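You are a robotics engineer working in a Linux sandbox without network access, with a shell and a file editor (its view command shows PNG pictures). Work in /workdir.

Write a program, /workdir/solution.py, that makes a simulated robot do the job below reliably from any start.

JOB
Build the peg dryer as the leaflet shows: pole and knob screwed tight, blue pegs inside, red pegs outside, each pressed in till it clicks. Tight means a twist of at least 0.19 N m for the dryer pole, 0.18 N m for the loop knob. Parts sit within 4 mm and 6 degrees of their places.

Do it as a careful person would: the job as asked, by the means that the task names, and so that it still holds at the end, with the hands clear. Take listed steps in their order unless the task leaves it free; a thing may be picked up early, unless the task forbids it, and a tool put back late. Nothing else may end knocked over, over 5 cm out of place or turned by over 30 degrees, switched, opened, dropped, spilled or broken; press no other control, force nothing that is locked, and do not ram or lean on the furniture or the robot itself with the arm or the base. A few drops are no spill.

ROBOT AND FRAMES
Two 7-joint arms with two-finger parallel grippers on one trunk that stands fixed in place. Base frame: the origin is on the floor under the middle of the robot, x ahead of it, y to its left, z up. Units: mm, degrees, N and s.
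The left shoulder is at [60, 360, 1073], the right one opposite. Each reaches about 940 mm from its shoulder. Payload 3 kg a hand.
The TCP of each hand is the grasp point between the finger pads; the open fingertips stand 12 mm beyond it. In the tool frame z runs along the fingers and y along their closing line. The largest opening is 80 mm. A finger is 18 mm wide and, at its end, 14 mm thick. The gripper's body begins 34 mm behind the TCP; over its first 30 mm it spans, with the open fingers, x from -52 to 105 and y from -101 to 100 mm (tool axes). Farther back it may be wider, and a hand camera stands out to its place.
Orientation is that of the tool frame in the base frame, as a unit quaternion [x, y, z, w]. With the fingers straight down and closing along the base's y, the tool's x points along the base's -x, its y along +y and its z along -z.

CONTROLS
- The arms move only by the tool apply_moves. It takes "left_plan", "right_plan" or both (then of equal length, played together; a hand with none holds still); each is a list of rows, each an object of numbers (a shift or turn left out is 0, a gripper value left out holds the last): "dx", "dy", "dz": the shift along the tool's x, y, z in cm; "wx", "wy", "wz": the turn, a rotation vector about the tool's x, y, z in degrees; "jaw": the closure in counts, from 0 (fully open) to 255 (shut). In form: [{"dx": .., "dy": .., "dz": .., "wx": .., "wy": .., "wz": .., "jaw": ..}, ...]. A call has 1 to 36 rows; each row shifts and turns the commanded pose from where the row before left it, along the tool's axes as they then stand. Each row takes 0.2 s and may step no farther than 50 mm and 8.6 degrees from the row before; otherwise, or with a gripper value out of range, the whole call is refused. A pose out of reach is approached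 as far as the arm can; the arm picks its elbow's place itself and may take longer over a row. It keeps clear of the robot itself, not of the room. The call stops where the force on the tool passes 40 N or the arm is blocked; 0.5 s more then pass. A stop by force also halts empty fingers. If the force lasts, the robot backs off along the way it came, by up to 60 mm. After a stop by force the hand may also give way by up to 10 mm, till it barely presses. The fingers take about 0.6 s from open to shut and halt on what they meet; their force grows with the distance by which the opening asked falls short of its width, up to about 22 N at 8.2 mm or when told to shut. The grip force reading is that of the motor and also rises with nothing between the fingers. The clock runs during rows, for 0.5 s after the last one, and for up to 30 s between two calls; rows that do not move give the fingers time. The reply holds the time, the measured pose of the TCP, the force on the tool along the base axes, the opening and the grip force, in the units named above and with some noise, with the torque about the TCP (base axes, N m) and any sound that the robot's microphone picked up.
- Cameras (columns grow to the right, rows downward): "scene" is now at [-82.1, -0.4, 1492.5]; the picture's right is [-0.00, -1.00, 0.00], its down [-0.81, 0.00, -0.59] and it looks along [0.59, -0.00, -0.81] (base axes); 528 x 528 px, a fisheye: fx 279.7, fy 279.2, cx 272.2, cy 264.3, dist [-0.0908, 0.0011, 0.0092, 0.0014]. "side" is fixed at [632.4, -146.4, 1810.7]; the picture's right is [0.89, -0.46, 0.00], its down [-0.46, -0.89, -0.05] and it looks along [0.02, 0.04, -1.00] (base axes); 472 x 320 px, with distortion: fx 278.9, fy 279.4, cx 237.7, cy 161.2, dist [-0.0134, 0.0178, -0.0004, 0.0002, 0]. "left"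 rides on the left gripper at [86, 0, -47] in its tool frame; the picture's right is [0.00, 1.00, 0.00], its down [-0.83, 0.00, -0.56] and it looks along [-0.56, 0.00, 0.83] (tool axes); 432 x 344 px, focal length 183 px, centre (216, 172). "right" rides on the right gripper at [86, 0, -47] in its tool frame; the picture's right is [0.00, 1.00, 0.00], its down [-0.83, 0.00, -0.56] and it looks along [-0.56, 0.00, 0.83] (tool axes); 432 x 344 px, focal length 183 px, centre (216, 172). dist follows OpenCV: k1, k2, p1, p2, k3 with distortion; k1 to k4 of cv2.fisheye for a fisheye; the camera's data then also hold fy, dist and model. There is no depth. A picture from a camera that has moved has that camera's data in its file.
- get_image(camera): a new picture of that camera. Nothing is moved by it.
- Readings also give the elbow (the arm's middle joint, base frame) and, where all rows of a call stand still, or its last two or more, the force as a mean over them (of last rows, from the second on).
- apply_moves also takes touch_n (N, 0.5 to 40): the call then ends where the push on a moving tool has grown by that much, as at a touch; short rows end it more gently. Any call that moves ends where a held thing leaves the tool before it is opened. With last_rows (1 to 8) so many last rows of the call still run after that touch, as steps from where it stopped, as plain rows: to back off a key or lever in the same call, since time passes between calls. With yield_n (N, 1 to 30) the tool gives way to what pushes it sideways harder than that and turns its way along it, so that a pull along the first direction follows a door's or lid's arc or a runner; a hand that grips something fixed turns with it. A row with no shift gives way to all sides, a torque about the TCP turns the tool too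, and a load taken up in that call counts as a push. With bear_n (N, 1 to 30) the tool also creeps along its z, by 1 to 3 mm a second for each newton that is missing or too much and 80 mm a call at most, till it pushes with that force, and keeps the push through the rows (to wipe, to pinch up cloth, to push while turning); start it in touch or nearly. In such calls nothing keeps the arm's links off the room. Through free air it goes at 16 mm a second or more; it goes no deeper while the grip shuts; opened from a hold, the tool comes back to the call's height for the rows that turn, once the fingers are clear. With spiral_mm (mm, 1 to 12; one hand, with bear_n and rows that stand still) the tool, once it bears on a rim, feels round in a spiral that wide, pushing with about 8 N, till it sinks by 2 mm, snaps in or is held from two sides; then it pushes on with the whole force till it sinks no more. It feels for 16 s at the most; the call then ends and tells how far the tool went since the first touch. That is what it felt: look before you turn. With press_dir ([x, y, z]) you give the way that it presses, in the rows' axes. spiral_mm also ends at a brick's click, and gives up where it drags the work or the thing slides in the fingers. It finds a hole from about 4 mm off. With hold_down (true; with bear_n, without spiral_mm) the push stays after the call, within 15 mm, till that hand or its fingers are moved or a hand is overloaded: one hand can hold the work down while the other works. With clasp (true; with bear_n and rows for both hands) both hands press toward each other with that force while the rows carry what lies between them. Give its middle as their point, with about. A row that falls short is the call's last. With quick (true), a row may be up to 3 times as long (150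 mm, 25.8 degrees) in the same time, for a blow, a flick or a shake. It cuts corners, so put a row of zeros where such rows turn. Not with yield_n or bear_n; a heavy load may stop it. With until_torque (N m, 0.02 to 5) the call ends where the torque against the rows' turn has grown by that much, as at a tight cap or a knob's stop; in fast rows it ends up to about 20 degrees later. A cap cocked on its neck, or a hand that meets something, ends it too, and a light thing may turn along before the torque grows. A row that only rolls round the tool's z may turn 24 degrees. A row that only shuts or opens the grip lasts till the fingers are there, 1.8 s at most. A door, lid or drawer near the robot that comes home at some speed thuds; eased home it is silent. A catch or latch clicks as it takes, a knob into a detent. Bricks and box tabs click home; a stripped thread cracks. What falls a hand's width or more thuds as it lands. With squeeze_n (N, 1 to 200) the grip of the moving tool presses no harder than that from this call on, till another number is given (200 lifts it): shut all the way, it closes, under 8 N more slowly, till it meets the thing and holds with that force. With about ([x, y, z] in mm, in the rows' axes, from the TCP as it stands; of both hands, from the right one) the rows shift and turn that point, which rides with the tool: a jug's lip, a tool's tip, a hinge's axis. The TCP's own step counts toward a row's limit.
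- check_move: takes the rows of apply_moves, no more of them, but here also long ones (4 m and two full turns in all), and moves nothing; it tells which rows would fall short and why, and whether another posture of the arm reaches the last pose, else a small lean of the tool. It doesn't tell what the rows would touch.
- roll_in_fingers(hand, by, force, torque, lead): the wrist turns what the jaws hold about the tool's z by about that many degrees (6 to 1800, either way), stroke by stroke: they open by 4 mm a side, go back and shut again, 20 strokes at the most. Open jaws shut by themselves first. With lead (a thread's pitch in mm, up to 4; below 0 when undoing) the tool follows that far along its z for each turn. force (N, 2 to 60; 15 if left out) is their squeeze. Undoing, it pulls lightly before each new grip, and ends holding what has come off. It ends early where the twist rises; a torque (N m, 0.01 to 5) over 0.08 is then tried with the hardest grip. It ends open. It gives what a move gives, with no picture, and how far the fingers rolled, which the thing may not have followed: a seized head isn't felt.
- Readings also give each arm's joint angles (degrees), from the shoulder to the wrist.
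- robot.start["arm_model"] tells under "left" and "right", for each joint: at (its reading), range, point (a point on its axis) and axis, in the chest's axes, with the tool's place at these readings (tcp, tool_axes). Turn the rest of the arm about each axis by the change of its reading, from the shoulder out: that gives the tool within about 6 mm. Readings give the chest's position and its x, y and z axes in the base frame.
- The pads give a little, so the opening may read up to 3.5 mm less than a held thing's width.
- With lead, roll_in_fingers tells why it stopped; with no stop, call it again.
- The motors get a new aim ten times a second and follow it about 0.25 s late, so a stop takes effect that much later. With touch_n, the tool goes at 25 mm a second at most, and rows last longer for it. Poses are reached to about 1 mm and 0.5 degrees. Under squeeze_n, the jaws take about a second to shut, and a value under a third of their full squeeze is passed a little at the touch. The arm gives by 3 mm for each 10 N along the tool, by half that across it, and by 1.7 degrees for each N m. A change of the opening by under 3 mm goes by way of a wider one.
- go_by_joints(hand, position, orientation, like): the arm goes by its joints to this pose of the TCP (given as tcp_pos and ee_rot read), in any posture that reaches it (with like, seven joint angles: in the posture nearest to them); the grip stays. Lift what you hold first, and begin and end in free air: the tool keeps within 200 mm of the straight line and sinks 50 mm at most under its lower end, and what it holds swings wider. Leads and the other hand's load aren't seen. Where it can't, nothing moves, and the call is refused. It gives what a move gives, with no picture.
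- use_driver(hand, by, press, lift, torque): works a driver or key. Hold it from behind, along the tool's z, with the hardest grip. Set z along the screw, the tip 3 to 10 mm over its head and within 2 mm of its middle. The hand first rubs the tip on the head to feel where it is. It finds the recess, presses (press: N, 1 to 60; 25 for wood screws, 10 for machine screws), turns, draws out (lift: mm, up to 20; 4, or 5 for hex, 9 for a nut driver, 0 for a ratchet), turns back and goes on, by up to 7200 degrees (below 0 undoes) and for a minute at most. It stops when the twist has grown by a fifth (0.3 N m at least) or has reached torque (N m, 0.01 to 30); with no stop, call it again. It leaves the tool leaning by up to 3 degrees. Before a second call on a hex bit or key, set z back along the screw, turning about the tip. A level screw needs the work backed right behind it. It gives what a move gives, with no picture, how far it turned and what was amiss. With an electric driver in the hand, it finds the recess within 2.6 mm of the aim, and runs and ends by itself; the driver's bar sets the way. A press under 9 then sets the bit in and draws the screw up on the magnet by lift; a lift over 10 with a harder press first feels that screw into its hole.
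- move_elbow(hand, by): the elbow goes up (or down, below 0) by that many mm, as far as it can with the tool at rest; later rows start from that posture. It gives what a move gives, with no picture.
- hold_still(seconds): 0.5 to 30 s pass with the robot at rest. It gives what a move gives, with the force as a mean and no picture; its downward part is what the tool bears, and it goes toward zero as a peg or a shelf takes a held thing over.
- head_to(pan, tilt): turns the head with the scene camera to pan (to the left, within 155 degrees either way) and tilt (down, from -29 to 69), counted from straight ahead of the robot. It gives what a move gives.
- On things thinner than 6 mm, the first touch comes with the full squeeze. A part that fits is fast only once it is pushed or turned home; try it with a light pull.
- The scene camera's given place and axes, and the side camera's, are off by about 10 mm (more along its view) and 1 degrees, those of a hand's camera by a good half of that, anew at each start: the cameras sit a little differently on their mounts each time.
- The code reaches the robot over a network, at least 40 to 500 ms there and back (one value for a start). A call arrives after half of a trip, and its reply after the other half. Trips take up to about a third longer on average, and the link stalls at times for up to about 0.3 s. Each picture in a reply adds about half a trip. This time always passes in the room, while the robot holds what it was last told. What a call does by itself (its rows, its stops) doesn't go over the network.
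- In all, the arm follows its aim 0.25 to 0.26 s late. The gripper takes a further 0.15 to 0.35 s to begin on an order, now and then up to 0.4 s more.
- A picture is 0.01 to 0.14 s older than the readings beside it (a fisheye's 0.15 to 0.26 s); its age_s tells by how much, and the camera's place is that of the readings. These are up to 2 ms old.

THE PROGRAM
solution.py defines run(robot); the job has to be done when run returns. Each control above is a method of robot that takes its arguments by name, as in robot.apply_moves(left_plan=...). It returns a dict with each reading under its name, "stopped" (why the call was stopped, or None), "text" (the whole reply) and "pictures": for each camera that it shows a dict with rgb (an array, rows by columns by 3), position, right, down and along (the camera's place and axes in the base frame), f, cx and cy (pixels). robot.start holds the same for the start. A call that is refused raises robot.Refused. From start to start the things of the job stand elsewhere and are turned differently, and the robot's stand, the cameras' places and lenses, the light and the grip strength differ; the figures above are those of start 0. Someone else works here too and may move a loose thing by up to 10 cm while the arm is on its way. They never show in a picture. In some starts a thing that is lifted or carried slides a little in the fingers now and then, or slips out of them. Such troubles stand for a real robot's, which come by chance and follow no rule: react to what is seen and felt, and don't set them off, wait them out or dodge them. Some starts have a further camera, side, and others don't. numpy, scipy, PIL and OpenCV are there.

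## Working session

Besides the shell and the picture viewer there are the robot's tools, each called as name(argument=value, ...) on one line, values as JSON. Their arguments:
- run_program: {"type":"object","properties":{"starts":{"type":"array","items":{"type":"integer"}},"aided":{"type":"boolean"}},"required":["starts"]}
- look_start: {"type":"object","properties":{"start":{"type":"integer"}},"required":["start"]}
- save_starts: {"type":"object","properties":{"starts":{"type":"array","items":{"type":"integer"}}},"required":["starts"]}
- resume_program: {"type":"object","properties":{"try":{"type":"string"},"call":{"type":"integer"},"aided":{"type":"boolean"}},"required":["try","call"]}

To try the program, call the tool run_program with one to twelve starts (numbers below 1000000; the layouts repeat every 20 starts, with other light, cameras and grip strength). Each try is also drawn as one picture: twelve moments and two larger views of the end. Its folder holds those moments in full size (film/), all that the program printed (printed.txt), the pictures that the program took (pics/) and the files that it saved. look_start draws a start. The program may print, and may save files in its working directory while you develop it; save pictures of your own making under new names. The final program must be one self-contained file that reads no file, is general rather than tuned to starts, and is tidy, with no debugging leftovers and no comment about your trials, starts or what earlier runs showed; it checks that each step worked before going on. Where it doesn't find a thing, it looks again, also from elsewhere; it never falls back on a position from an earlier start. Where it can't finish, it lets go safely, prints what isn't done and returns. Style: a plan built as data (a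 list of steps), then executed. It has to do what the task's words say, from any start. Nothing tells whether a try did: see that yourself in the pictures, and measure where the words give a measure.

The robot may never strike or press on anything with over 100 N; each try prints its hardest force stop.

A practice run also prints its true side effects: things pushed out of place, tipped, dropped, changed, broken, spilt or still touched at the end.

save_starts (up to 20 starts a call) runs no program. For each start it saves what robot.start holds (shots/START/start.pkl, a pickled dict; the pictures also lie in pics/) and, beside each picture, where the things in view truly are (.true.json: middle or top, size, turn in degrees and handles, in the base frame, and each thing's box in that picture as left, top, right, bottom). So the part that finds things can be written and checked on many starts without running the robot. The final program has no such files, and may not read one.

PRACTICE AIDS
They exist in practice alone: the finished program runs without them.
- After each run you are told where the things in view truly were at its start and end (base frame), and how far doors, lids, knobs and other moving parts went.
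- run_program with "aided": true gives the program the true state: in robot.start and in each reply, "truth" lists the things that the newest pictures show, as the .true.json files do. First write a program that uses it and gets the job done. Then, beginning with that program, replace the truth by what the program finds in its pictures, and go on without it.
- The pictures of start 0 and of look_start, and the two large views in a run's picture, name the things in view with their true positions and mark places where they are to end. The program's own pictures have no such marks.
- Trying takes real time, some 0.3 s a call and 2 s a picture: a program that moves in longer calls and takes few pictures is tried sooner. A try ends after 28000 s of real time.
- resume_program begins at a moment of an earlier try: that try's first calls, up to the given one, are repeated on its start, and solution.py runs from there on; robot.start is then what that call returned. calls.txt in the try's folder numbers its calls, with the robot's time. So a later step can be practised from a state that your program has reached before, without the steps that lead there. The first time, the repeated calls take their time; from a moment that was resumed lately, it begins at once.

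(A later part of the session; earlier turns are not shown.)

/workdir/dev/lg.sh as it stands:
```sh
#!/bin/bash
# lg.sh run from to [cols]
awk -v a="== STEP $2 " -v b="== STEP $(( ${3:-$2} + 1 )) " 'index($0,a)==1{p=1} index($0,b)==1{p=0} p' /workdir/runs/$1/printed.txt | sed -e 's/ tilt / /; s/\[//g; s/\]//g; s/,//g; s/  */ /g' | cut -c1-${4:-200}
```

View /workdir/runs/020_start7/film.png

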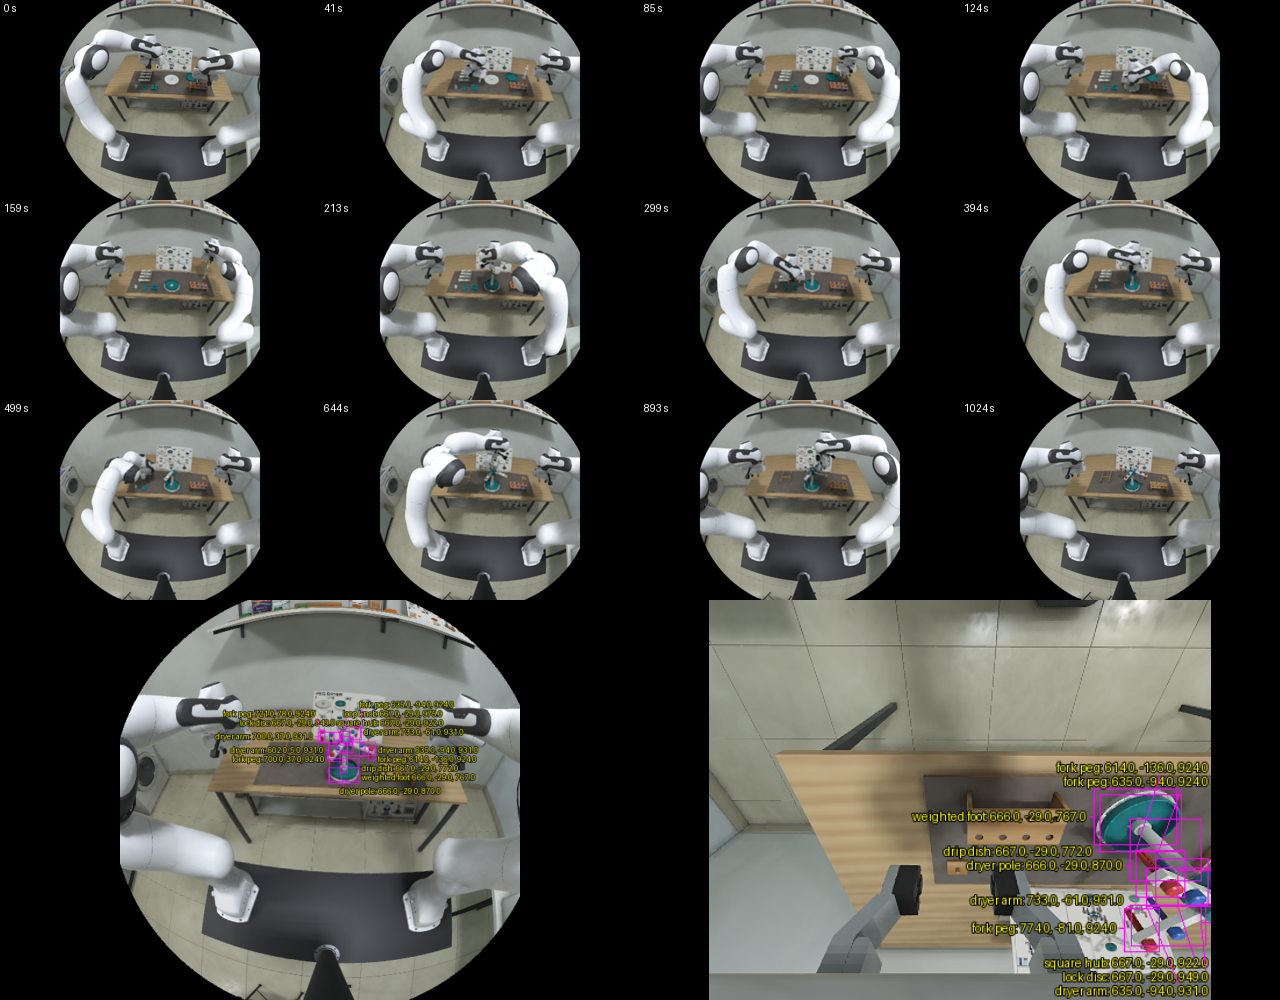

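```bash
cd /workdir; dev/lg.sh 020_start7 10 18 210 | grep -v "look left" | sed 's/>> left hand out of reach.*//' 
```

```text
== STEP 10 put arm 1 in (call 147 t 396 cpu 61)
 plan 0.1s arm 712. 252. 766. 0 left cost 0 yaw -90 lean 0
 #148 t399 LELBOW 664.8 -28.9 996.7 yaw 153 0.1 F -0.1 -0.5 1.1 T 0.0 -0.01 0.02 w 72.0 q7 -164 sw 20 
 #149 t404 L19 714.4 289.3 843.0 yaw -90 0.1 F 0.1 0.3 0.3 T 0.01 0.04 0.02 w 37.6 q7 -81 sw 3 
 locate arm moved 0.24 scores 1.0 1.0 supports 0.99 0.99 712.36 306.73 751.86 -89.65 (est-true -0.3 -0.3 0.4 0)
 #151 t408 L14 712.5 288.6 783.3 yaw -90 0.1 F 0.8 -0.1 -0.3 T -0.02 -0.02 0.0 w 37.6 q7 -80 sw 4 
 locate arm moved 0.69 scores 0.95 0.95 supports 1.0 1.0 712.28 306.08 751.66 -89.64 (est-true -0.4 -0.9 0.2 0)
 #153 t411 L5 712.2 288.8 793.4 yaw -90 0.1 F 0.6 -1.0 0.6 T 0.02 -0.01 0.01 w 21.2 q7 -80 sw 4 
 #154 t417 L19 697.1 -44.0 990.3 yaw -27 0.3 F -0.5 -0.2 -1.0 T -0.01 -0.02 -0.03 w 21.2 q7 5 sw -2 
 load True scores 0.87 0.87 supports 0.87 0.88 -0.36 -0.08 0.17 hold-anchor -0.21 0.03 -0.14 -0.14 0.2 0.36 (est-true 0.7 -0.2 -0.8 0) 0.3s
 dryer 0.1s table 748.74 {'foot': 0.99 'dish': 0.31 'pole': 0.67 'hub': 0.88} ft665.3 -29.2 pe665.2 -29.4 hb665.9 -29.2 910.8 -27.3 0.6 (est-true 0.2 0.6 -0.5 0) YAWS foot -96.0 hub -117.0 pole -59.0 knob -90.0
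 #156 t422 L20 TOUCH 697.6 -44.5 947.4 yaw -27 0.3 F -0.4 -0.4 0.5 T 0.0 0.03 0.02 w 21.2 q7 5 sw -2 
 lowered arm off 0.28 1.07 0.24
 #157 t425 L8 696.7 -45.3 1007.5 yaw -27 0.3 F -0.8 0.5 -0.7 T -0.01 0.03 0.04 w 38.4 q7 5 sw -1 
 dryer 0.1s table 748.76 {'foot': 0.99 'dish': 0.43 'pole': 0.6 'hub': 0.94 'arm': 0.94} ft664.9 -29. pe664.8 -29.1 hb665.1 -28.7 911. -25.2 3.5 (est-true -0.2 0.9 -0.5 0) YAWS foot -96.0 hub -115.0 pole -59.0 
 seated arm 1 0.0 score 0.90 0. 0. 0. 0. 0. 0. (est-true 0.4 -0.2 -0.7 7)
done: put arm 1 in
== STEP 11 put arm 2 in (call 158 t 425 cpu 62)
 plan 0.0s arm 764. 252. 767. 0 left cost 0 yaw -90 lean 0
 #159 t429 L12 762.1 290.8 843.1 yaw -90 0.1 F 0.0 -0.7 -0.8 T 0.04 -0.05 0.04 w 38.4 q7 -81 sw 4 
 locate arm moved 0.37 scores 1.0 1.0 supports 1.0 1.0 764.38 307.09 751.92 -89.62 (est-true -0.3 0.1 0.4 0)
 #161 t434 L14 764.6 288.9 783.5 yaw -90 0.3 F -0.5 0.3 0.2 T 0.01 -0.01 -0.04 w 38.4 q7 -81 sw 5 
 locate arm moved 0.26 scores 0.98 0.98 supports 0.95 0.95 764.18 307.08 751.75 -89.66 (est-true -0.5 0.1 0.3 0)
 #163 t437 L5 764.9 288.8 793.2 yaw -90 0.1 F 0.1 1.1 -0.6 T 0.02 0.01 0.02 w 21.4 q7 -81 sw 5 
 #164 t443 L21 632.7 -15.0 990.1 yaw 155 0.1 F -0.1 0.3 -0.3 T -0.02 0.0 -0.02 w 21.4 q7 -162 sw 19 
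 load True scores 0.86 0.87 supports 0.91 0.93 -1.47 0.07 0.01 hold-anchor -0.87 0.08 -0.3 -0.01 0.16 0.37 (est-true -0.3 0.4 -0.1 0) 0.4s
 dryer 0.2s table 748.77 {'foot': 0.94 'dish': 0.57 'pole': 0.6 'hub': 0.81 'arm': 0.82} ft665.4 -29.1 pe665.2 -29.5 hb664.5 -28.3 911.1 -25.3 3.2 (est-true 0.2 0.5 -0.5 0) YAWS foot -96.0 hub -115.0 pole -59.0
 #166 t448 L20 TOUCH 634.4 -13.9 947.6 yaw 155 0.4 F 0.8 -0.6 1.0 T -0.01 -0.03 0.01 w 21.4 q7 -160 sw 20 
 lowered arm off 0.63 -0.12 -0.92
 #167 t451 L7 634.5 -12.8 1005.5 yaw 155 0.4 F -0.4 0.4 0.6 T 0.0 -0.02 0.02 w 38.6 q7 -162 sw 18 
 dryer 0.2s table 748.78 {'foot': 0.94 'dish': 0.9 'pole': 0.43 'hub': 0.85 'arm': 0.77} ft665.5 -29.1 pe666. -30. hb666. -29.2 911.1 -25.5 0.3 (est-true 1. -0. -0.5 0) YAWS foot -96.0 hub -115.0 pole -59.0 kno
 seated arm 2 1.0 score 0.77 0. 0. 1. 0. 0. 0. (est-true -0.1 0.2 0.1 3)
done: put arm 2 in
== STEP 12 put arm 3 in (call 168 t 451 cpu 64)
 plan 0.0s arm 816. 253. 767. 0 left cost 0 yaw -90 lean 0
 #169 t456 L17 818.1 290.3 842.6 yaw -90 0.3 F -0.5 0.1 -1.0 T 0.01 -0.01 0.02 w 38.6 q7 -82 sw 5 
 locate arm moved 0.33 scores 1.0 1.0 supports 0.94 0.94 816.3 307.43 751.98 -89.66 (est-true -0.4 0.4 0.5 0)
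 #171 t461 L15 816.3 289.2 782.2 yaw -90 0.3 F 0.0 0.2 -0.1 T -0.02 0.0 0.0 w 38.6 q7 -82 sw 6 
 locate arm moved 0.59 scores 0.98 0.98 supports 0.93 0.93 816.38 308.01 751.87 -89.68 (est-true -0.3 1. 0.4 0)
 #173 t464 L5 816.2 289.1 792.3 yaw -90 0.2 F 0.7 0.8 -1.0 T 0.03 -0.03 -0.01 w 21.3 q7 -82 sw 6 
 #174 t470 L23 681.5 3.4 986.8 yaw 65 0.4 F 0.8 0.6 -0.7 T -0.01 0.02 -0.02 w 21.3 q7 88 sw -13 
 load True scores 0.74 0.73 supports 0.83 0.88 -1.02 0.41 0.14 hold-anchor -0.39 0.03 0.02 -0.3 0.3 -0.14 (est-true 0.2 -0.6 -0. 0) 0.3s
 dryer 0.2s table 748.79 {'foot': 1.0 'dish': 0.5 'pole': 0.56 'hub': 0.83 'arm': 0.95} ft665.4 -29.1 pe665.5 -29.4 hb665.8 -28.8 911.1 -25.5 1.1 (est-true 0.5 0.6 -0.5 0) YAWS foot -96.0 hub -115.0 pole -59.0 
 #176 t475 L20 TOUCH 682.0 3.3 946.8 yaw 65 0.7 F 0.0 0.1 0.3 T -0.02 -0.02 -0.01 w 21.3 q7 88 sw -13 
 lowered arm off 0.24 -0.55 0.3 
 #177 t478 L8 681.8 2.8 1006.1 yaw 65 0.8 F 0.0 -0.6 -0.6 T -0.01 0.01 -0.03 w 38.2 q7 88 sw -13 
 dryer 0.2s table 748.80 {'foot': 0.98 'dish': 0.72 'pole': 0.54 'hub': 0.89 'arm': 0.92} ft665.2 -29.3 pe665. -29.7 hb665.7 -29. 911.2 -26.6 0.7 (est-true 0. 0.3 -0.5 0) YAWS foot -96.0 hub -117.0 pole -59.0 k
 seated arm 3 0.5 score 0.93 0. 0. 0.5 0. 0. 0. (est-true -0.2 0.4 -0.1 3)
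done: put arm 3 in
== STEP 13 put arm 4 in (call 178 t 478 cpu 65)
 plan 0.1s arm 868. 253. 766. 0 left cost 40 yaw 90 lean 16
 #179 t483 L13 852.6 257.0 838.4 yaw 90 15.9 F 0.1 0.2 -0.1 T 0.01 0.0 0.02 w 40.4 q7 88 sw -21 
 locate arm moved 0.40 scores 1.0 1.0 supports 0.96 0.96 868.39 307.73 752.03 -89.67 (est-true -0.3 -0.3 0.5 0)
 #181 t488 L16 868.6 257.2 779.9 yaw 90 15.9 F 0.2 0.3 0.7 T 0.05 0.04 0.02 w 40.4 q7 89 sw -21 
 locate arm moved 0.31 scores 1.0 1.0 supports 1.0 1.0 868.11 307.61 752.05 -89.67 (est-true -0.6 -0.4 0.5 0)
 #183 t491 L5 869.5 256.9 789.7 yaw 90 15.9 F -0.2 -0.2 -0.6 T 0.01 0.0 -0.02 w 23.6 q7 88 sw -22 
 resting place 0.0s arm 816. 253. 777. 0 lean 16
 #184 t493 L5 814.8 257.9 824.5 yaw 90 16.0 F -0.3 -0.6 0.6 T 0.0 -0.04 0.0 w 23.6 q7 86 sw -19 
 load True scores 0.85 0.85 supports 0.82 0.82 0.93 0.26 -0.05 hold-anchor 0.9 -0.87 0.27 0.8 -0.06 0.16 (est-true 0.2 0.5 0.2 0) 0.4s
 #186 t498 L17 TOUCH 816.6 257.7 779.9 yaw 90 15.5 F -0.3 0.0 0.9 T 0.03 -0.02 -0.02 w 23.6 q7 85 sw -18 
 lowered arm off 1.84 -0.5 -10.14
 #187 t501 L7 799.5 258.2 837.3 yaw 91 15.4 F 0.3 0.8 0.1 T -0.03 0.0 0.01 w 40.4 q7 86 sw -18 
 #188 t503 L7 814.1 249.1 852.3 yaw 57 0.2 F 0.2 -0.3 0.2 T -0.01 -0.01 0.0 w 79.6 q7 59 sw -13 
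 #190 t507 L11 804.7 254.0 851.2 yaw -8 5.0 F -0.3 -0.1 0.6 T -0.01 0.0 0.0 w 79.6 q7 -1 sw -4 
 #192 t511 L11 809.0 277.1 847.0 yaw -73 15.2 F 0.1 0.5 -0.7 T 0.01 0.0 0.0 w 79.6 q7 -72 sw 14 
 #194 t516 L13 820.1 254.7 851.2 yaw -153 0.2 F -1.0 -0.2 0.6 T 0.0 -0.01 0.03 w 79.6 q7 -136 sw 23 
 search arm 22.0s '0.95@817252763' '0.95@817251763' '0.95@817251763' '0.95@816251763' '0.95@816251763' '0.93@817251763' '0.93@817252763'
 polish 0.95 level arm 817. 252. 767. 0 (est-true -0.3 0.1 0.5 tilt 0)
 polish 0.95 free arm 817. 252. 766. 0 (est-true -0.2 0.1 0.5 tilt 0)
 polish 0.94 level arm 817. 252. 766. 0 (est-true -0.2 0.1 0.3 tilt 0)
 polish 0.95 free arm 817. 252. 766. 0 (est-true -0.2 0.1 0.5 tilt 0)
 polish 0.95 level arm 817. 252. 766. 0 (est-true -0.2 0.1 0.3 tilt 0)
 polish 0.95 free arm 817. 252. 766. 0 (est-true -0.3 0.1 0.5 tilt 0)
 polish 0.95 level arm 817. 252. 766. 0 (est-true -0.2 0.1 0.3 tilt 0)
 polish 0.95 free arm 817. 252. 766. 0 (est-true -0.3 0.1 0.5 tilt 0)
 polish 0.95 level arm 817. 252. 766. 0 (est-true -0.2 0.1 0.3 tilt 0)
 polish 0.95 free arm 817. 252. 766. 0 (est-true -0.2 0.1 0.5 tilt 0)
 polish 0.95 level arm 817. 252. 766. 0 (est-true -0.2 0.1 0.3 tilt 0)
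 polish 0.95 free arm 817. 252. 766. 0 (est-true -0.2 0.1 0.5 tilt 0)
 polish 0.90 level arm 817. 252. 766. 0 (est-true -0.2 0.1 0.3 tilt 0)
 polish 0.90 free arm 817. 252. 766. 0 (est-true -0.2 0.1 0.5 tilt 0)
 polish 0.90 level arm 817. 252. 766. 0 (est-true -0.2 0.1 0.3 tilt 0)
 polish 0.90 free arm 817. 252. 766. 0 (est-true -0.2 0.1 0.5 tilt 0)
 identify 25.7s missing 0 arm 817. 252. 767. 0
 plan 0.0s arm 817. 252. 767. 0 left cost 0 yaw -89 lean 0
 #196 t545 L11 816.2 289.5 843.9 yaw -89 0.2 F -0.6 -0.6 1.4 T -0.03 -0.01 -0.01 w 37.7 q7 -78 sw 12 
 locate arm moved 0.26 scores 1.0 1.0 supports 1.0 1.0 816.04 307.33 752.05 -89.22 (est-true -0.2 0.3 0.4 0)
 #198 t550 L15 815.6 289.1 783.7 yaw -89 0.3 F -0.1 0.3 -0.2 T -0.01 -0.01 -0.02 w 37.7 q7 -78 sw 13 
 locate arm moved 0.33 scores 1.0 1.0 supports 0.94 0.94 816.05 307.64 751.92 -89.16 (est-true -0.2 0.6 0.3 0)
 #200 t553 L5 815.9 289.4 794.1 yaw -89 0.3 F 0.0 0.0 0.1 T 0.0 0.02 -0.02 w 21.2 q7 -78 sw 13 
 route 1.2s
 #201 t560 L25 648.3 -61.8 991.1 yaw -116 0.1 F 0.7 0.2 0.1 T 0.03 -0.01 0.01 w 21.2 q7 -72 sw 18 
 load True scores 0.75 0.74 supports 0.73 0.79 -1.61 0.35 0.1 hold-anchor -0.53 -0. -0.22 -0.7 0.29 -0.14 (est-true 0.2 -0.1 -0.4 0) 0.4s
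 dryer 0.2s table 748.80 {'foot': 0.99 'dish': 0.65 'pole': 0.56 'hub': 0.64 'arm': 0.95} ft665.1 -28.5 pe665.3 -28.7 hb666.1 -28.7 911.2 -26.4 0.7 (est-true 0.4 1.3 -0.5 0) YAWS foot -96.0 hub -117.0 pole -59.
 #203 t566 L20 TOUCH 651.3 -61.0 948.4 yaw -117 0.7 F 0.1 -0.1 0.7 T 0.03 -0.02 0.0 w 21.2 q7 -72 sw 18 
 lowered arm off 1.27 0.08 0.82
 #204 t569 L8 651.5 -61.1 1008.3 yaw -117 0.7 F -0.2 0.3 0.7 T -0.01 -0.03 0.0 w 38.5 q7 -73 sw 19 
 dryer 0.4s table 748.80 {'foot': 0.96 'dish': 0.57 'pole': 0.45 'hub': 0.8 'arm': 0.96} ft665.1 -28.6 pe665.5 -28.8 hb666.2 -28.8 911.2 -25.4 0.7 (est-true 0.5 1.2 -0.5 0) YAWS foot -96.0 hub -116.0 pole -59.0
 seated arm 4 1.0 score 0.93 0. 0. 1. 0. 0. 0. (est-true -0.5 -0. -0.4 3)
done: put arm 4 in
== STEP 14 lay the disc on (call 205 t 569 cpu 95)
 plan 0.1s disc 625. 232. 753. 0 left cost 0 yaw -120 lean 0
 #206 t574 L13 625.8 231.6 823.2 yaw -120 0.1 F -0.1 0.2 0.2 T 0.02 0.0 -0.02 w 70.2 q7 -96 sw 11 
 locate disc moved 0.58 scores 1.0 1.0 supports 0.81 0.81 625.91 231.73 748.85 -0. (est-true -0.1 0.7 0.4 0)
 #208 t578 L16 625.7 231.0 762.0 yaw -120 0.1 F 0.6 -0.5 0.9 T 0.01 0.0 0.02 w 70.2 q7 -93 sw 12 
 locate disc moved 0.19 scores 1.0 1.0 supports 0.69 0.69 625.97 231.83 749. -0. (est-true -0. 0.8 0.6 0)
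 #210 t582 L5 625.8 231.8 771.9 yaw -120 0.1 F 0.3 -0.4 -0.8 T -0.01 0.01 0.01 w 53.3 q7 -93 sw 12 
 #211 t587 L18 665.1 -29.9 1004.8 yaw -120 0.1 F -0.5 0.2 -0.3 T -0.02 0.03 0.0 w 53.3 q7 -78 sw 18 
 load True scores 0.86 0.88 supports 0.6 0.91 -1.28 -0.05 0.65 SLID hold-anchor 0. 0. -0. -0. 0. 0. (est-true 0. -0.1 -0.5 0) 0.5s
 dryer 0.3s table 748.79 {'foot': 0.98 'dish': 0.73 'pole': 0.55 'hub': 0.68 'arm': 0.52} ft665.4 -28.6 pe665.6 -28.9 hb666.3 -28.9 911.2 -25.5 0.3 (est-true 0.7 1.1 -0.5 0) YAWS foot -96.0 hub -116.0 pole -59.
 #213 t593 L22 TOUCH 665.6 -29.3 958.6 yaw -120 0.5 F -0.6 -0.4 1.5 T 0.02 -0.02 -0.03 w 53.3 q7 -78 sw 18 
 lowered disc off -0.17 -0.71 0.82
 #214 t595 L7 665.9 -29.4 1017.4 yaw -120 0.5 F 0.5 -0.2 0.4 T 0.02 -0.03 -0.02 w 70.3 q7 -79 sw 19 
 dryer 0.3s table 748.78 {'foot': 0.99 'dish': 0.74 'pole': 0.83 'hub': 0.72 'arm': 0.99 'disc': 0.93} ft665.4 -28.6 pe665.6 -29.1 hb666.1 -29.1 911.1 -25.4 0.5 (est-true 0.7 0.9 -0.5 0) YAWS foot -96.0 hub -11
 seated disc 0.0 score 0.86 0. 0. 0. 0. 0. 0. (est-true -0.2 0.6 -0.5 0)
done: lay the disc on
== STEP 15 start the knob on its thread (call 215 t 595 cpu 97)
 plan 0.2s knob 625. 321. 770. 0 left cost 0 yaw -15 lean 0
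 #216 t601 L18 624.0 320.9 823.3 yaw -15 0.3 F 0.1 0.9 0.6 T 0.02 -0.01 0.02 w 46.4 q7 -10 sw 2 
 locate knob moved 0.25 scores 0.98 0.98 supports 0.97 0.97 625.22 321.45 748.93 91.89 (est-true 0.2 0.5 0.4 0)
 #218 t606 L15 624.0 321.1 763.7 yaw -13 0.2 F -1.3 0.0 -0.1 T -0.03 0.01 -0.05 w 46.4 q7 -7 sw 2 
 locate knob moved 0.15 scores 0.81 0.81 supports 0.74 0.68 625.18 321.39 748.8 99.01 (est-true 0.2 0.4 0.2 0)
 #220 t609 L5 624.1 321.0 773.8 yaw -13 0.2 F 0.1 -0.4 -0.1 T 0.01 -0.03 -0.02 w 28.9 q7 -7 sw 2 
 #221 t615 L20 665.1 -30.5 1006.1 yaw 60 0.4 F 1.0 0.6 -1.4 T 0.0 0.01 0.0 w 28.9 q7 93 sw -1 
 load True scores 0.8 0.8 supports 0.59 0.64 -0.36 -0.13 -1.71 hold-anchor -0.15 0.02 -0.07 -0.04 -0.09 -0.13 (est-true -0.2 0.7 -0.3 0) 0.3s
 dryer 0.3s table 748.80 {'foot': 0.97 'dish': 0.82 'pole': 0.69 'hub': 0.62 'arm': 1.0 'disc': 0.87} ft665.2 -29.2 pe665.6 -29.1 hb666.2 -28.7 911.2 -25.3 0.8 (est-true 0.6 0.9 -0.5 0) YAWS foot -96.0 hub -116
 #223 t619 L19 TOUCH 665.2 -30.5 976.0 yaw 60 0.4 F -2.5 0.3 1.1 T -0.01 0.0 0.01 w 28.9 q7 92 sw -1 
 lowered knob off 0.14 -0.23 7.3 
 #224 t627 L36 666.4 -29.9 975.1 yaw 155 0.3 F -3.7 -2.5 -1.6 T -0.01 0.0 0.02 w 28.9 q7 -158 sw 30 
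 #225 t629 L7 TOUCH 666.3 -30.0 975.1 yaw 155 0.3 F -2.1 0.8 -0.2 T 0.02 -0.01 -0.01 w 28.9 q7 -158 sw 30 
 #226 t630 L1 666.4 -30.1 975.1 yaw 155 0.3 F -4.0 0.8 0.0 T 0.02 -0.01 -0.02 w 28.9 q7 -158 sw 30 
 #227 t633 L7 667.6 -30.4 1035.3 yaw 155 0.3 F -0.2 -0.4 -0.5 T -0.01 -0.01 0.0 w 45.8 q7 -159 sw 30 
 dryer 0.3s table 748.80 {'foot': 0.97 'dish': 0.76 'pole': 0.0 'hub': 0.78 'arm': 0.95 'disc': 0.94} ft666.1 -28.9 pe666.2 -29.7 hb666.4 -29.2 911.2 -25.7 0.4 (est-true 1.2 -0.7 -0.5 0) YAWS foot -96.0 hub -11
 seated knob 4.0 score 0.63 0. 0. 4. 0. 0. 20. (est-true 0.4 0.7 -0.3 0)
done: start the knob on its thread
== STEP 16 screw the knob down (call 228 t 633 cpu 100)
 #229 t636 LELBOW 667.3 -30.4 1034.9 yaw 155 0.3 F 0.3 0.0 -0.8 T 0.04 -0.04 -0.01 w 45.8 q7 -167 sw 11 
 #230 t644 L36 667.3 -29.8 1038.7 yaw 65 0.3 F 0.4 0.5 -0.1 T 0.02 0.01 0.0 w 45.8 q7 91 sw -17 
 #231 t645 L1 667.3 -29.8 1038.8 yaw 65 0.1 F -0.6 -0.5 -0.1 T 0.01 0.0 -0.01 w 45.8 q7 91 sw -17 
 dryer 0.4s table 748.80 {'foot': 0.99 'dish': 0.8 'pole': 0.0 'hub': 0.76 'arm': 0.98 'disc': 0.86} ft665.5 -29.1 pe665.7 -29.1 hb666. -28.6 911.2 -25.6 0.9 (est-true 0.7 -0.1 -0.5 0) YAWS foot -96.0 hub -116.
 #233 t650 L16 666.1 -29.1 977.6 yaw 65 0.1 F 0.4 0.0 0.2 T 0.04 0.0 0.01 w 45.8 q7 90 sw -16 
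 dryer 0.3s table 748.80 {'foot': 0.99 'dish': 0.84 'pole': 0.0 'hub': 0.67 'arm': 0.94 'disc': 0.79} ft665.7 -29.1 pe665.9 -28.9 hb666.5 -28.5 911.2 -25.5 0.6 (est-true 0.9 0.1 -0.5 0) YAWS foot -96.0 hub -116
 #235 t654 L3 665.8 -29.0 977.6 yaw 65 0.1 F -0.4 -0.2 0.4 T -0.05 -0.04 0.03 w 28.9 q7 89 sw -16 
 #236 t658 L15 665.4 -29.1 976.6 yaw 140 0.3 F -3.3 -0.9 1.3 T -0.11 0.05 0.0 w 28.9 q7 -179 sw 16 
 #237 t662 L17 666.4 -29.3 976.4 yaw 65 0.2 F 0.1 -0.4 -0.3 T -0.01 0.01 0.01 w 46.0 q7 89 sw -16 
 dryer 0.3s table 748.81 {'foot': 0.99 'dish': 0.84 'pole': 0.0 'hub': 0.65 'arm': 0.92 'disc': 0.82} ft665.6 -29.3 pe665.7 -29. hb666.2 -28.5 911.2 -25.6 0.6 (est-true -0.3 0. -0.5 0) YAWS foot -96.0 hub -116.
 #239 t666 L3 665.9 -29.1 976.4 yaw 65 0.0 F -1.9 1.6 -0.2 T -0.01 -0.01 -0.03 w 29.1 q7 89 sw -16 
 #240 t670 L15 665.3 -29.1 975.4 yaw 140 0.1 F -1.1 0.4 2.9 T 0.0 0.02 0.0 w 29.1 q7 -178 sw 17 
 #241 t674 L17 665.8 -28.7 974.7 yaw 65 0.1 F -0.7 -0.9 -0.3 T 0.0 -0.01 -0.05 w 46.7 q7 90 sw -15 
 dryer 0.4s table 748.81 {'foot': 0.96 'dish': 0.89 'pole': 0.0 'hub': 0.69 'arm': 0.96 'disc': 0.74} ft665.7 -29.3 pe665.7 -29. hb666.3 -28.5 911.2 -25. 0.7 (est-true -0.2 0. -0.5 0) YAWS foot -96.0 hub -116.0
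 #243 t677 L3 666.1 -28.8 974.8 yaw 65 0.1 F -0.8 2.2 2.6 T 0.05 0.02 -0.01 w 28.6 q7 90 sw -14 
 #244 t681 L15 665.1 -28.9 973.6 yaw 140 0.1 F -2.7 -0.1 1.9 T 0.0 0.07 -0.02 w 28.6 q7 -179 sw 17 
 #245 t687 L17 665.4 -28.8 973.3 yaw 65 0.1 F -0.7 -0.3 -0.9 T -0.01 0.02 0.01 w 45.3 q7 90 sw -14 
 dryer 0.3s table 748.80 {'foot': 0.99 'dish': 0.91 'pole': 0.0 'hub': 0.64 'arm': 0.98 'disc': 0.81} ft665.8 -29. pe665.9 -28.8 hb666.5 -28.3 911.1 -25.4 0.6 (est-true -0.1 0.2 -0.5 0) YAWS foot -96.0 hub -116
 #247 t690 L3 665.6 -29.0 973.4 yaw 65 0.2 F 0.1 0.1 0.2 T 0.02 -0.01 0.04 w 29.0 q7 90 sw -14 
 #248 t694 L15 665.5 -29.3 972.3 yaw 139 0.1 F -3.2 -0.4 3.0 T -0.23 0.04 0.01 w 29.0 q7 -179 sw 19 
 #249 t699 L17 665.8 -28.3 971.5 yaw 65 0.1 F -0.7 -0.6 -0.8 T 0.01 -0.05 -0.02 w 46.0 q7 91 sw -14 
 dryer 0.3s table 748.80 {'foot': 1.0 'dish': 0.86 'pole': 0.0 'hub': 0.62 'arm': 0.9 'disc': 0.72} ft665.7 -29. pe665.9 -28.7 hb666.6 -28.2 911.1 -25.6 0.7 (est-true -0. 0.3 -0.5 0) YAWS foot -96.0 hub -116.0 
 #251 t702 L3 665.9 -28.4 972.9 yaw 65 0.1 F 0.6 -0.2 2.7 T -0.01 0.01 0.03 w 29.2 q7 90 sw -14 
 #252 t706 L15 664.7 -28.6 972.0 yaw 140 0.0 F -3.6 1.4 4.7 T 0.11 0.0 0.03 w 29.2 q7 -178 sw 18 
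 #253 t711 L17 665.9 -29.0 971.2 yaw 65 0.1 F 0.2 -0.2 0.3 T 0.0 -0.02 -0.01 w 46.5 q7 91 sw -14 
 dryer 0.2s table 748.80 {'foot': 1.0 'dish': 0.87 'pole': 0.0 'hub': 0.61 'arm': 0.9 'disc': 0.75} ft665.7 -29.3 pe665.9 -29. hb666.5 -28.4 911.1 -25.4 0.6 (est-true -0.1 0. -0.5 0) YAWS foot -96.0 hub -116.0 
 #255 t714 L3 665.9 -28.7 971.2 yaw 65 0.1 F -1.3 0.5 1.5 T -0.04 -0.03 0.01 w 28.5 q7 90 sw -15 
 #256 t719 L15 665.5 -28.9 970.2 yaw 140 0.3 F -3.9 -0.9 1.0 T -0.03 0.01 -0.03 w 28.5 q7 -178 sw 18 
 #257 t724 L17 666.0 -28.8 970.0 yaw 65 0.2 F 0.0 0.6 0.8 T 0.0 0.03 -0.02 w 45.7 q7 91 sw -14 
 dryer 0.3s table 748.80 {'foot': 0.98 'dish': 0.88 'pole': 0.0 'hub': 0.76 'arm': 0.88 'disc': 0.85} ft665.8 -29.2 pe666. -28.7 hb666.6 -28.2 911.1 -25.5 0.8 (est-true -0. 0.3 -0.5 0) YAWS foot -96.0 hub -116.
 #259 t727 L3 666.1 -28.6 970.0 yaw 65 0.2 F 0.2 0.0 0.4 T 0.04 -0.02 0.0 w 28.7 q7 91 sw -14 
 #260 t731 L15 TOUCH 665.6 -30.0 969.4 yaw -109 0.2 F -1.0 -0.4 0.5 T 0.02 -0.01 -0.05 w 28.7 q7 -73 sw 6 >> stopped in row 10 (left hand): the torque grew by the amount asked; the commanded pose is now the mea
 #261 t734 L8 664.6 -28.8 1029.6 yaw -108 0.1 F -0.6 -0.2 -1.7 T 0.0 0.01 0.02 w 45.9 q7 -73 sw 6 
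 dryer 0.3s table 748.78 {'foot': 1.0 'dish': 0.8 'pole': 0.73 'hub': 0.63 'arm': 0.98 'disc': 0.83} ft665.8 -28.5 pe665.9 -28.9 hb666.4 -28.6 911. -25.6 0.5 (est-true -0.1 0.1 -0.5 0) YAWS foot -96.0 hub -116.
 seated knob 0.0 score 0.79 0. 0. 0. 0. 0. 0. (est-true 0.4 -0. 0.2 0)
done: screw the knob down
== STEP 17 tighten the knob (call 262 t 734 cpu 103)
 #263 t738 L4 666.6 -28.7 1030.4 yaw -95 0.2 F -0.1 0.0 -0.3 T 0.03 -0.03 0.01 w 45.9 q7 -60 sw 5 
 dryer 0.3s table 748.78 {'foot': 0.96 'dish': 0.72 'pole': 0.7 'hub': 0.82 'arm': 0.75 'disc': 0.85} ft665.5 -28.5 pe665.6 -28.9 hb666.2 -28.9 911. -25.7 0.2 (est-true -0.4 0.1 -0.5 0) YAWS foot -96.0 hub -116
 #265 t743 L16 666.4 -29.3 969.9 yaw -95 0.2 F 0.3 0.7 -0.4 T -0.01 -0.03 -0.04 w 45.9 q7 -59 sw 5 
 dryer 0.5s table 748.77 {'foot': 1.0 'dish': 0.86 'pole': 0.78 'hub': 0.63 'arm': 0.71 'disc': 0.69} ft665.9 -28.6 pe665.9 -29.2 hb666.3 -29.2 910.9 -25.5 0.2 (est-true -0.1 -0.2 -0.5 0) YAWS foot -96.0 hub -1
 #267 t746 L4 666.1 -29.3 970.0 yaw -95 0.2 F -3.2 -0.6 3.5 T 0.02 0.01 0.04 w 29.7 q7 -59 sw 5 
 #268 t753 L35 TOUCH 666.6 -29.1 969.9 yaw -129 0.1 F 1.1 -0.6 -0.5 T 0.02 -0.04 -0.18 w 29.7 q7 -92 sw 9 >> stopped in row 15 (left hand): the torque grew by the amount asked; the commanded pose is now the mea
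 #269 t755 L7 665.9 -28.4 970.8 yaw -94 0.3 F -0.3 0.0 0.4 T -0.02 -0.04 0.02 w 46.5 q7 -59 sw 5 
 dryer 0.3s table 748.75 {'foot': 1.0 'dish': 0.85 'pole': 0.81 'hub': 0.63 'arm': 0.94 'disc': 0.68} ft666.7 -28.2 pe666.7 -28.7 hb667.1 -28.7 910.9 -26.2 0.3 (est-true 0.8 0.3 -0.5 0) YAWS foot -97.0 hub -116
 #271 t758 L4 666.5 -28.9 969.7 yaw -94 0.1 F -0.8 -0.7 2.6 T -0.01 0.04 -0.01 w 29.6 q7 -59 sw 6 
 #272 t760 L35 TOUCH 666.5 -28.8 969.6 yaw -98 0.2 F 1.1 -0.2 0.9 T -0.01 -0.04 -0.03 w 28.7 q7 -62 sw 6 >> stopped in row 3 (left hand): the torque grew by the amount asked; the commanded pose is now the measu
 #273 t762 L3 666.4 -28.9 971.3 yaw -95 0.2 F -0.1 -0.6 0.6 T -0.01 0.0 0.02 w 45.8 q7 -59 sw 7 
 dryer 0.3s table 748.75 {'foot': 0.99 'dish': 0.84 'pole': 0.84 'hub': 0.74 'arm': 0.83 'disc': 0.75} ft666.4 -28.2 pe666.6 -28.8 hb666.9 -28.9 910.8 -26.2 0.2 (est-true 0.6 0.2 -0.5 0) YAWS foot -97.0 hub -11
 #275 t765 L4 666.3 -29.7 969.3 yaw -95 0.2 F -0.2 0.2 2.1 T 0.02 0.06 0.02 w 28.9 q7 -59 sw 6 
 #276 t767 L35 TOUCH 666.2 -29.9 969.2 yaw -96 0.2 F 0.4 -1.2 -0.2 T -0.06 -0.03 -0.2 w 28.7 q7 -60 sw 6 >> stopped in row 3 (left hand): the torque grew by the amount asked; the commanded pose is now the measu
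 #277 t770 L8 665.9 -29.4 1029.8 yaw -96 0.2 F 0.4 0.4 0.1 T 0.0 -0.02 0.0 w 45.9 q7 -60 sw 6 
done: tighten the knob
== STEP 18 measure the arms (call 277 t 770 cpu 106)
 #278 t774 L15 470.3 400.6 1048.5 yaw 0 0.1 F 0.0 0.1 0.6 T -0.04 0.01 0.0 w 45.9 q7 -3 sw 3 
 #279 t778 R12 646.8 -19.3 1056.0 yaw -16 0.3 F -0.1 -0.2 0.2 T -0.01 -0.02 -0.02 w 79.7 q7 49 sw -5 
 #280 look right
 #281 t782 R14 654.3 -66.0 1050.3 yaw 74 10.2 F -0.4 -0.8 0.9 T 0.0 0.03 -0.01 w 79.7 q7 -48 sw -8 
 #282 look right
 #283 t787 R15 686.4 -30.1 1055.1 yaw 174 0.0 F -0.3 0.3 -0.6 T -0.02 -0.02 -0.01 w 79.7 q7 -136 sw -20 
 #284 look right
 dryer 0.9s table 748.50 {'foot': 0.93 'dish': 0.78 'pole': 0.88 'hub': 0.91 'arm': 0.88 'disc': 0.86} ft666.7 -28.4 pe666.7 -28.6 hb667.1 -28.3 910.6 -26.2 0.1 (est-true 0.7 0.4 -0.8 0) YAWS foot -97.0 hub -11
 dryer 0.8s table 748.54 {'foot': 0.93 'dish': 0.77 'pole': 0.9 'hub': 0.9 'arm': 0.89 'disc': 0.85} ft666.8 -28.4 pe666.7 -28.6 hb667.1 -28.3 910.6 -26.2 0.1 (est-true 0.7 0.4 -0.7 0) YAWS foot -97.0 hub -116.
done: measure the arms
```

```bash
cd /workdir; dev/lg.sh 020_start7 19 26 170 | grep -v "look right" | grep -E "STEP|TOUCH|load|lowered|seated|ELBOW|peg on"
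```

```text
== STEP 19 press in the blue peg on arm 1 (call 284 t 787 cpu 108)
 load True scores 0.86 0.86 supports 0.83 0.83 -0.3 -0.81 0.99 hold-anchor -0.37 0.04 -0.58 -0.51 0.57 0.01 (est-true 66.3 165.7 215. 0) 0.3s
 #292 t813 R32 TOUCH 732.5 -60.3 959.4 yaw 109 0.6 F 0.0 0.3 -0.3 T -0.06 -0.01 0.04 w 19.1 q7 -77 sw -16 >> heard: snap
 lowered blue peg off 0.03 -0.31 -0.73
done: press in the blue peg on arm 1
== STEP 20 press in the blue peg on arm 2 (call 294 t 816 cpu 110)
 load True scores 0.79 0.77 supports 0.74 0.83 -0.87 0.67 1.47 hold-anchor 0.02 0.02 0.1 -0.04 0.8 0. (est-true -0.5 0.3 -0.6 0) 0.3s
 #302 t840 R32 TOUCH 601.2 5.9 960.5 yaw 108 0.3 F -0.5 -1.2 1.4 T -0.02 0.0 -0.04 w 18.8 q7 -65 sw -14 >> heard: snap
 lowered blue peg off -0.13 0.58 -0.71
done: press in the blue peg on arm 2
== STEP 21 press in the blue peg on arm 3 (call 304 t 843 cpu 111)
 load True scores 0.86 0.85 supports 0.95 0.92 -0.84 0.33 1.53 hold-anchor -0.11 -0.06 -0.08 0.19 0.9 -0. (est-true 0.5 -0.3 -1.1 1) 0.4s
 #312 t871 R32 TOUCH 699.7 37.5 960.2 yaw 109 1.1 F -0.4 0.9 1.3 T -0.06 -0.05 0.02 w 19.2 q7 -69 sw -19 >> heard: snap
 lowered blue peg off -0.29 0.12 -0.34
done: press in the blue peg on arm 3
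== STEP 22 press in the blue peg on arm 4 (call 314 t 874 cpu 114)
 load True scores 0.88 0.87 supports 0.84 0.87 -0.95 0.61 1.63 hold-anchor -0.01 0.03 0.08 -0.62 0.91 0.01 (est-true 0.3 0.2 0. 1) 0.5s
 #322 t900 R32 TOUCH 634.6 -94.2 959.8 yaw 108 0.8 F -1.6 -0.9 -1.2 T -0.07 -0.01 -0.01 w 19.0 q7 -75 sw -13 >> heard: snap
 lowered blue peg off -0.09 -0.45 0.17
done: press in the blue peg on arm 4
== STEP 23 press in the red peg on arm 1 (call 324 t 903 cpu 116)
 load True scores 0.89 0.9 supports 0.89 0.91 -1.13 1.39 0.68 hold-anchor 0.2 -0.01 0.44 -0.05 0.66 0. (est-true 0.6 -0.3 -0.8 0) 0.4s
 #332 t928 R31 TOUCH 774.1 -81.0 959.9 yaw 138 0.2 F 0.7 -0.5 1.9 T -0.05 0.02 0.0 w 18.9 q7 -109 sw -23 >> heard: snap
 lowered red peg off 0.52 -0.14 -1.35
done: press in the red peg on arm 1
== STEP 24 press in the red peg on arm 2 (call 334 t 930 cpu 118)
 load True scores 0.87 0.87 supports 0.88 0.91 -1.28 0.55 1.51 hold-anchor -0.14 0.01 -0.08 -0.52 0.8 0. (est-true -41.2 22.7 78.4 0) 0.4s
 #342 t956 R32 TOUCH 560.2 27.3 958.2 yaw 123 0.9 F -0.4 -0.7 2.3 T -0.02 -0.02 -0.03 w 18.9 q7 -74 sw -16 >> heard: snap
 lowered red peg off 0.45 1.17 -0.72
done: press in the red peg on arm 2
== STEP 25 press in the red peg on arm 3 (call 344 t 958 cpu 120)
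 load True scores 0.9 0.92 supports 0.69 0.68 0.26 0.13 1.6 hold-anchor 0.3 -0.06 0.15 -0.48 1.18 0.14 (est-true -0.3 1. -0.3 0) 0.5s
 #352 t986 R32 TOUCH 721.2 78.4 960.2 yaw 93 16.1 F 0.7 0.4 1.0 T -0.03 -0.08 -0.02 w 18.7 q7 -60 sw -21 >> heard: snap
 lowered red peg off 0.33 0.5 -1.47
done: press in the red peg on arm 3
== STEP 26 press in the red peg on arm 4 (call 354 t 989 cpu 122)
 load True scores 0.71 0.71 supports 0.61 0.64 -1.43 0.76 1.63 hold-anchor -0.1 0.1 -0.02 0.17 0.89 0. (est-true -0.1 -0.1 -0. 0) 0.5s
 #362 t1016 R32 TOUCH 614.4 -135.0 960.2 yaw 94 0.9 F -1.2 -0.7 -2.0 T -0.05 -0.01 0.01 w 19.0 q7 -66 sw -7 >> heard: snap
 lowered red peg off 0.36 0.12 -0.33
done: press in the red peg on arm 4
```

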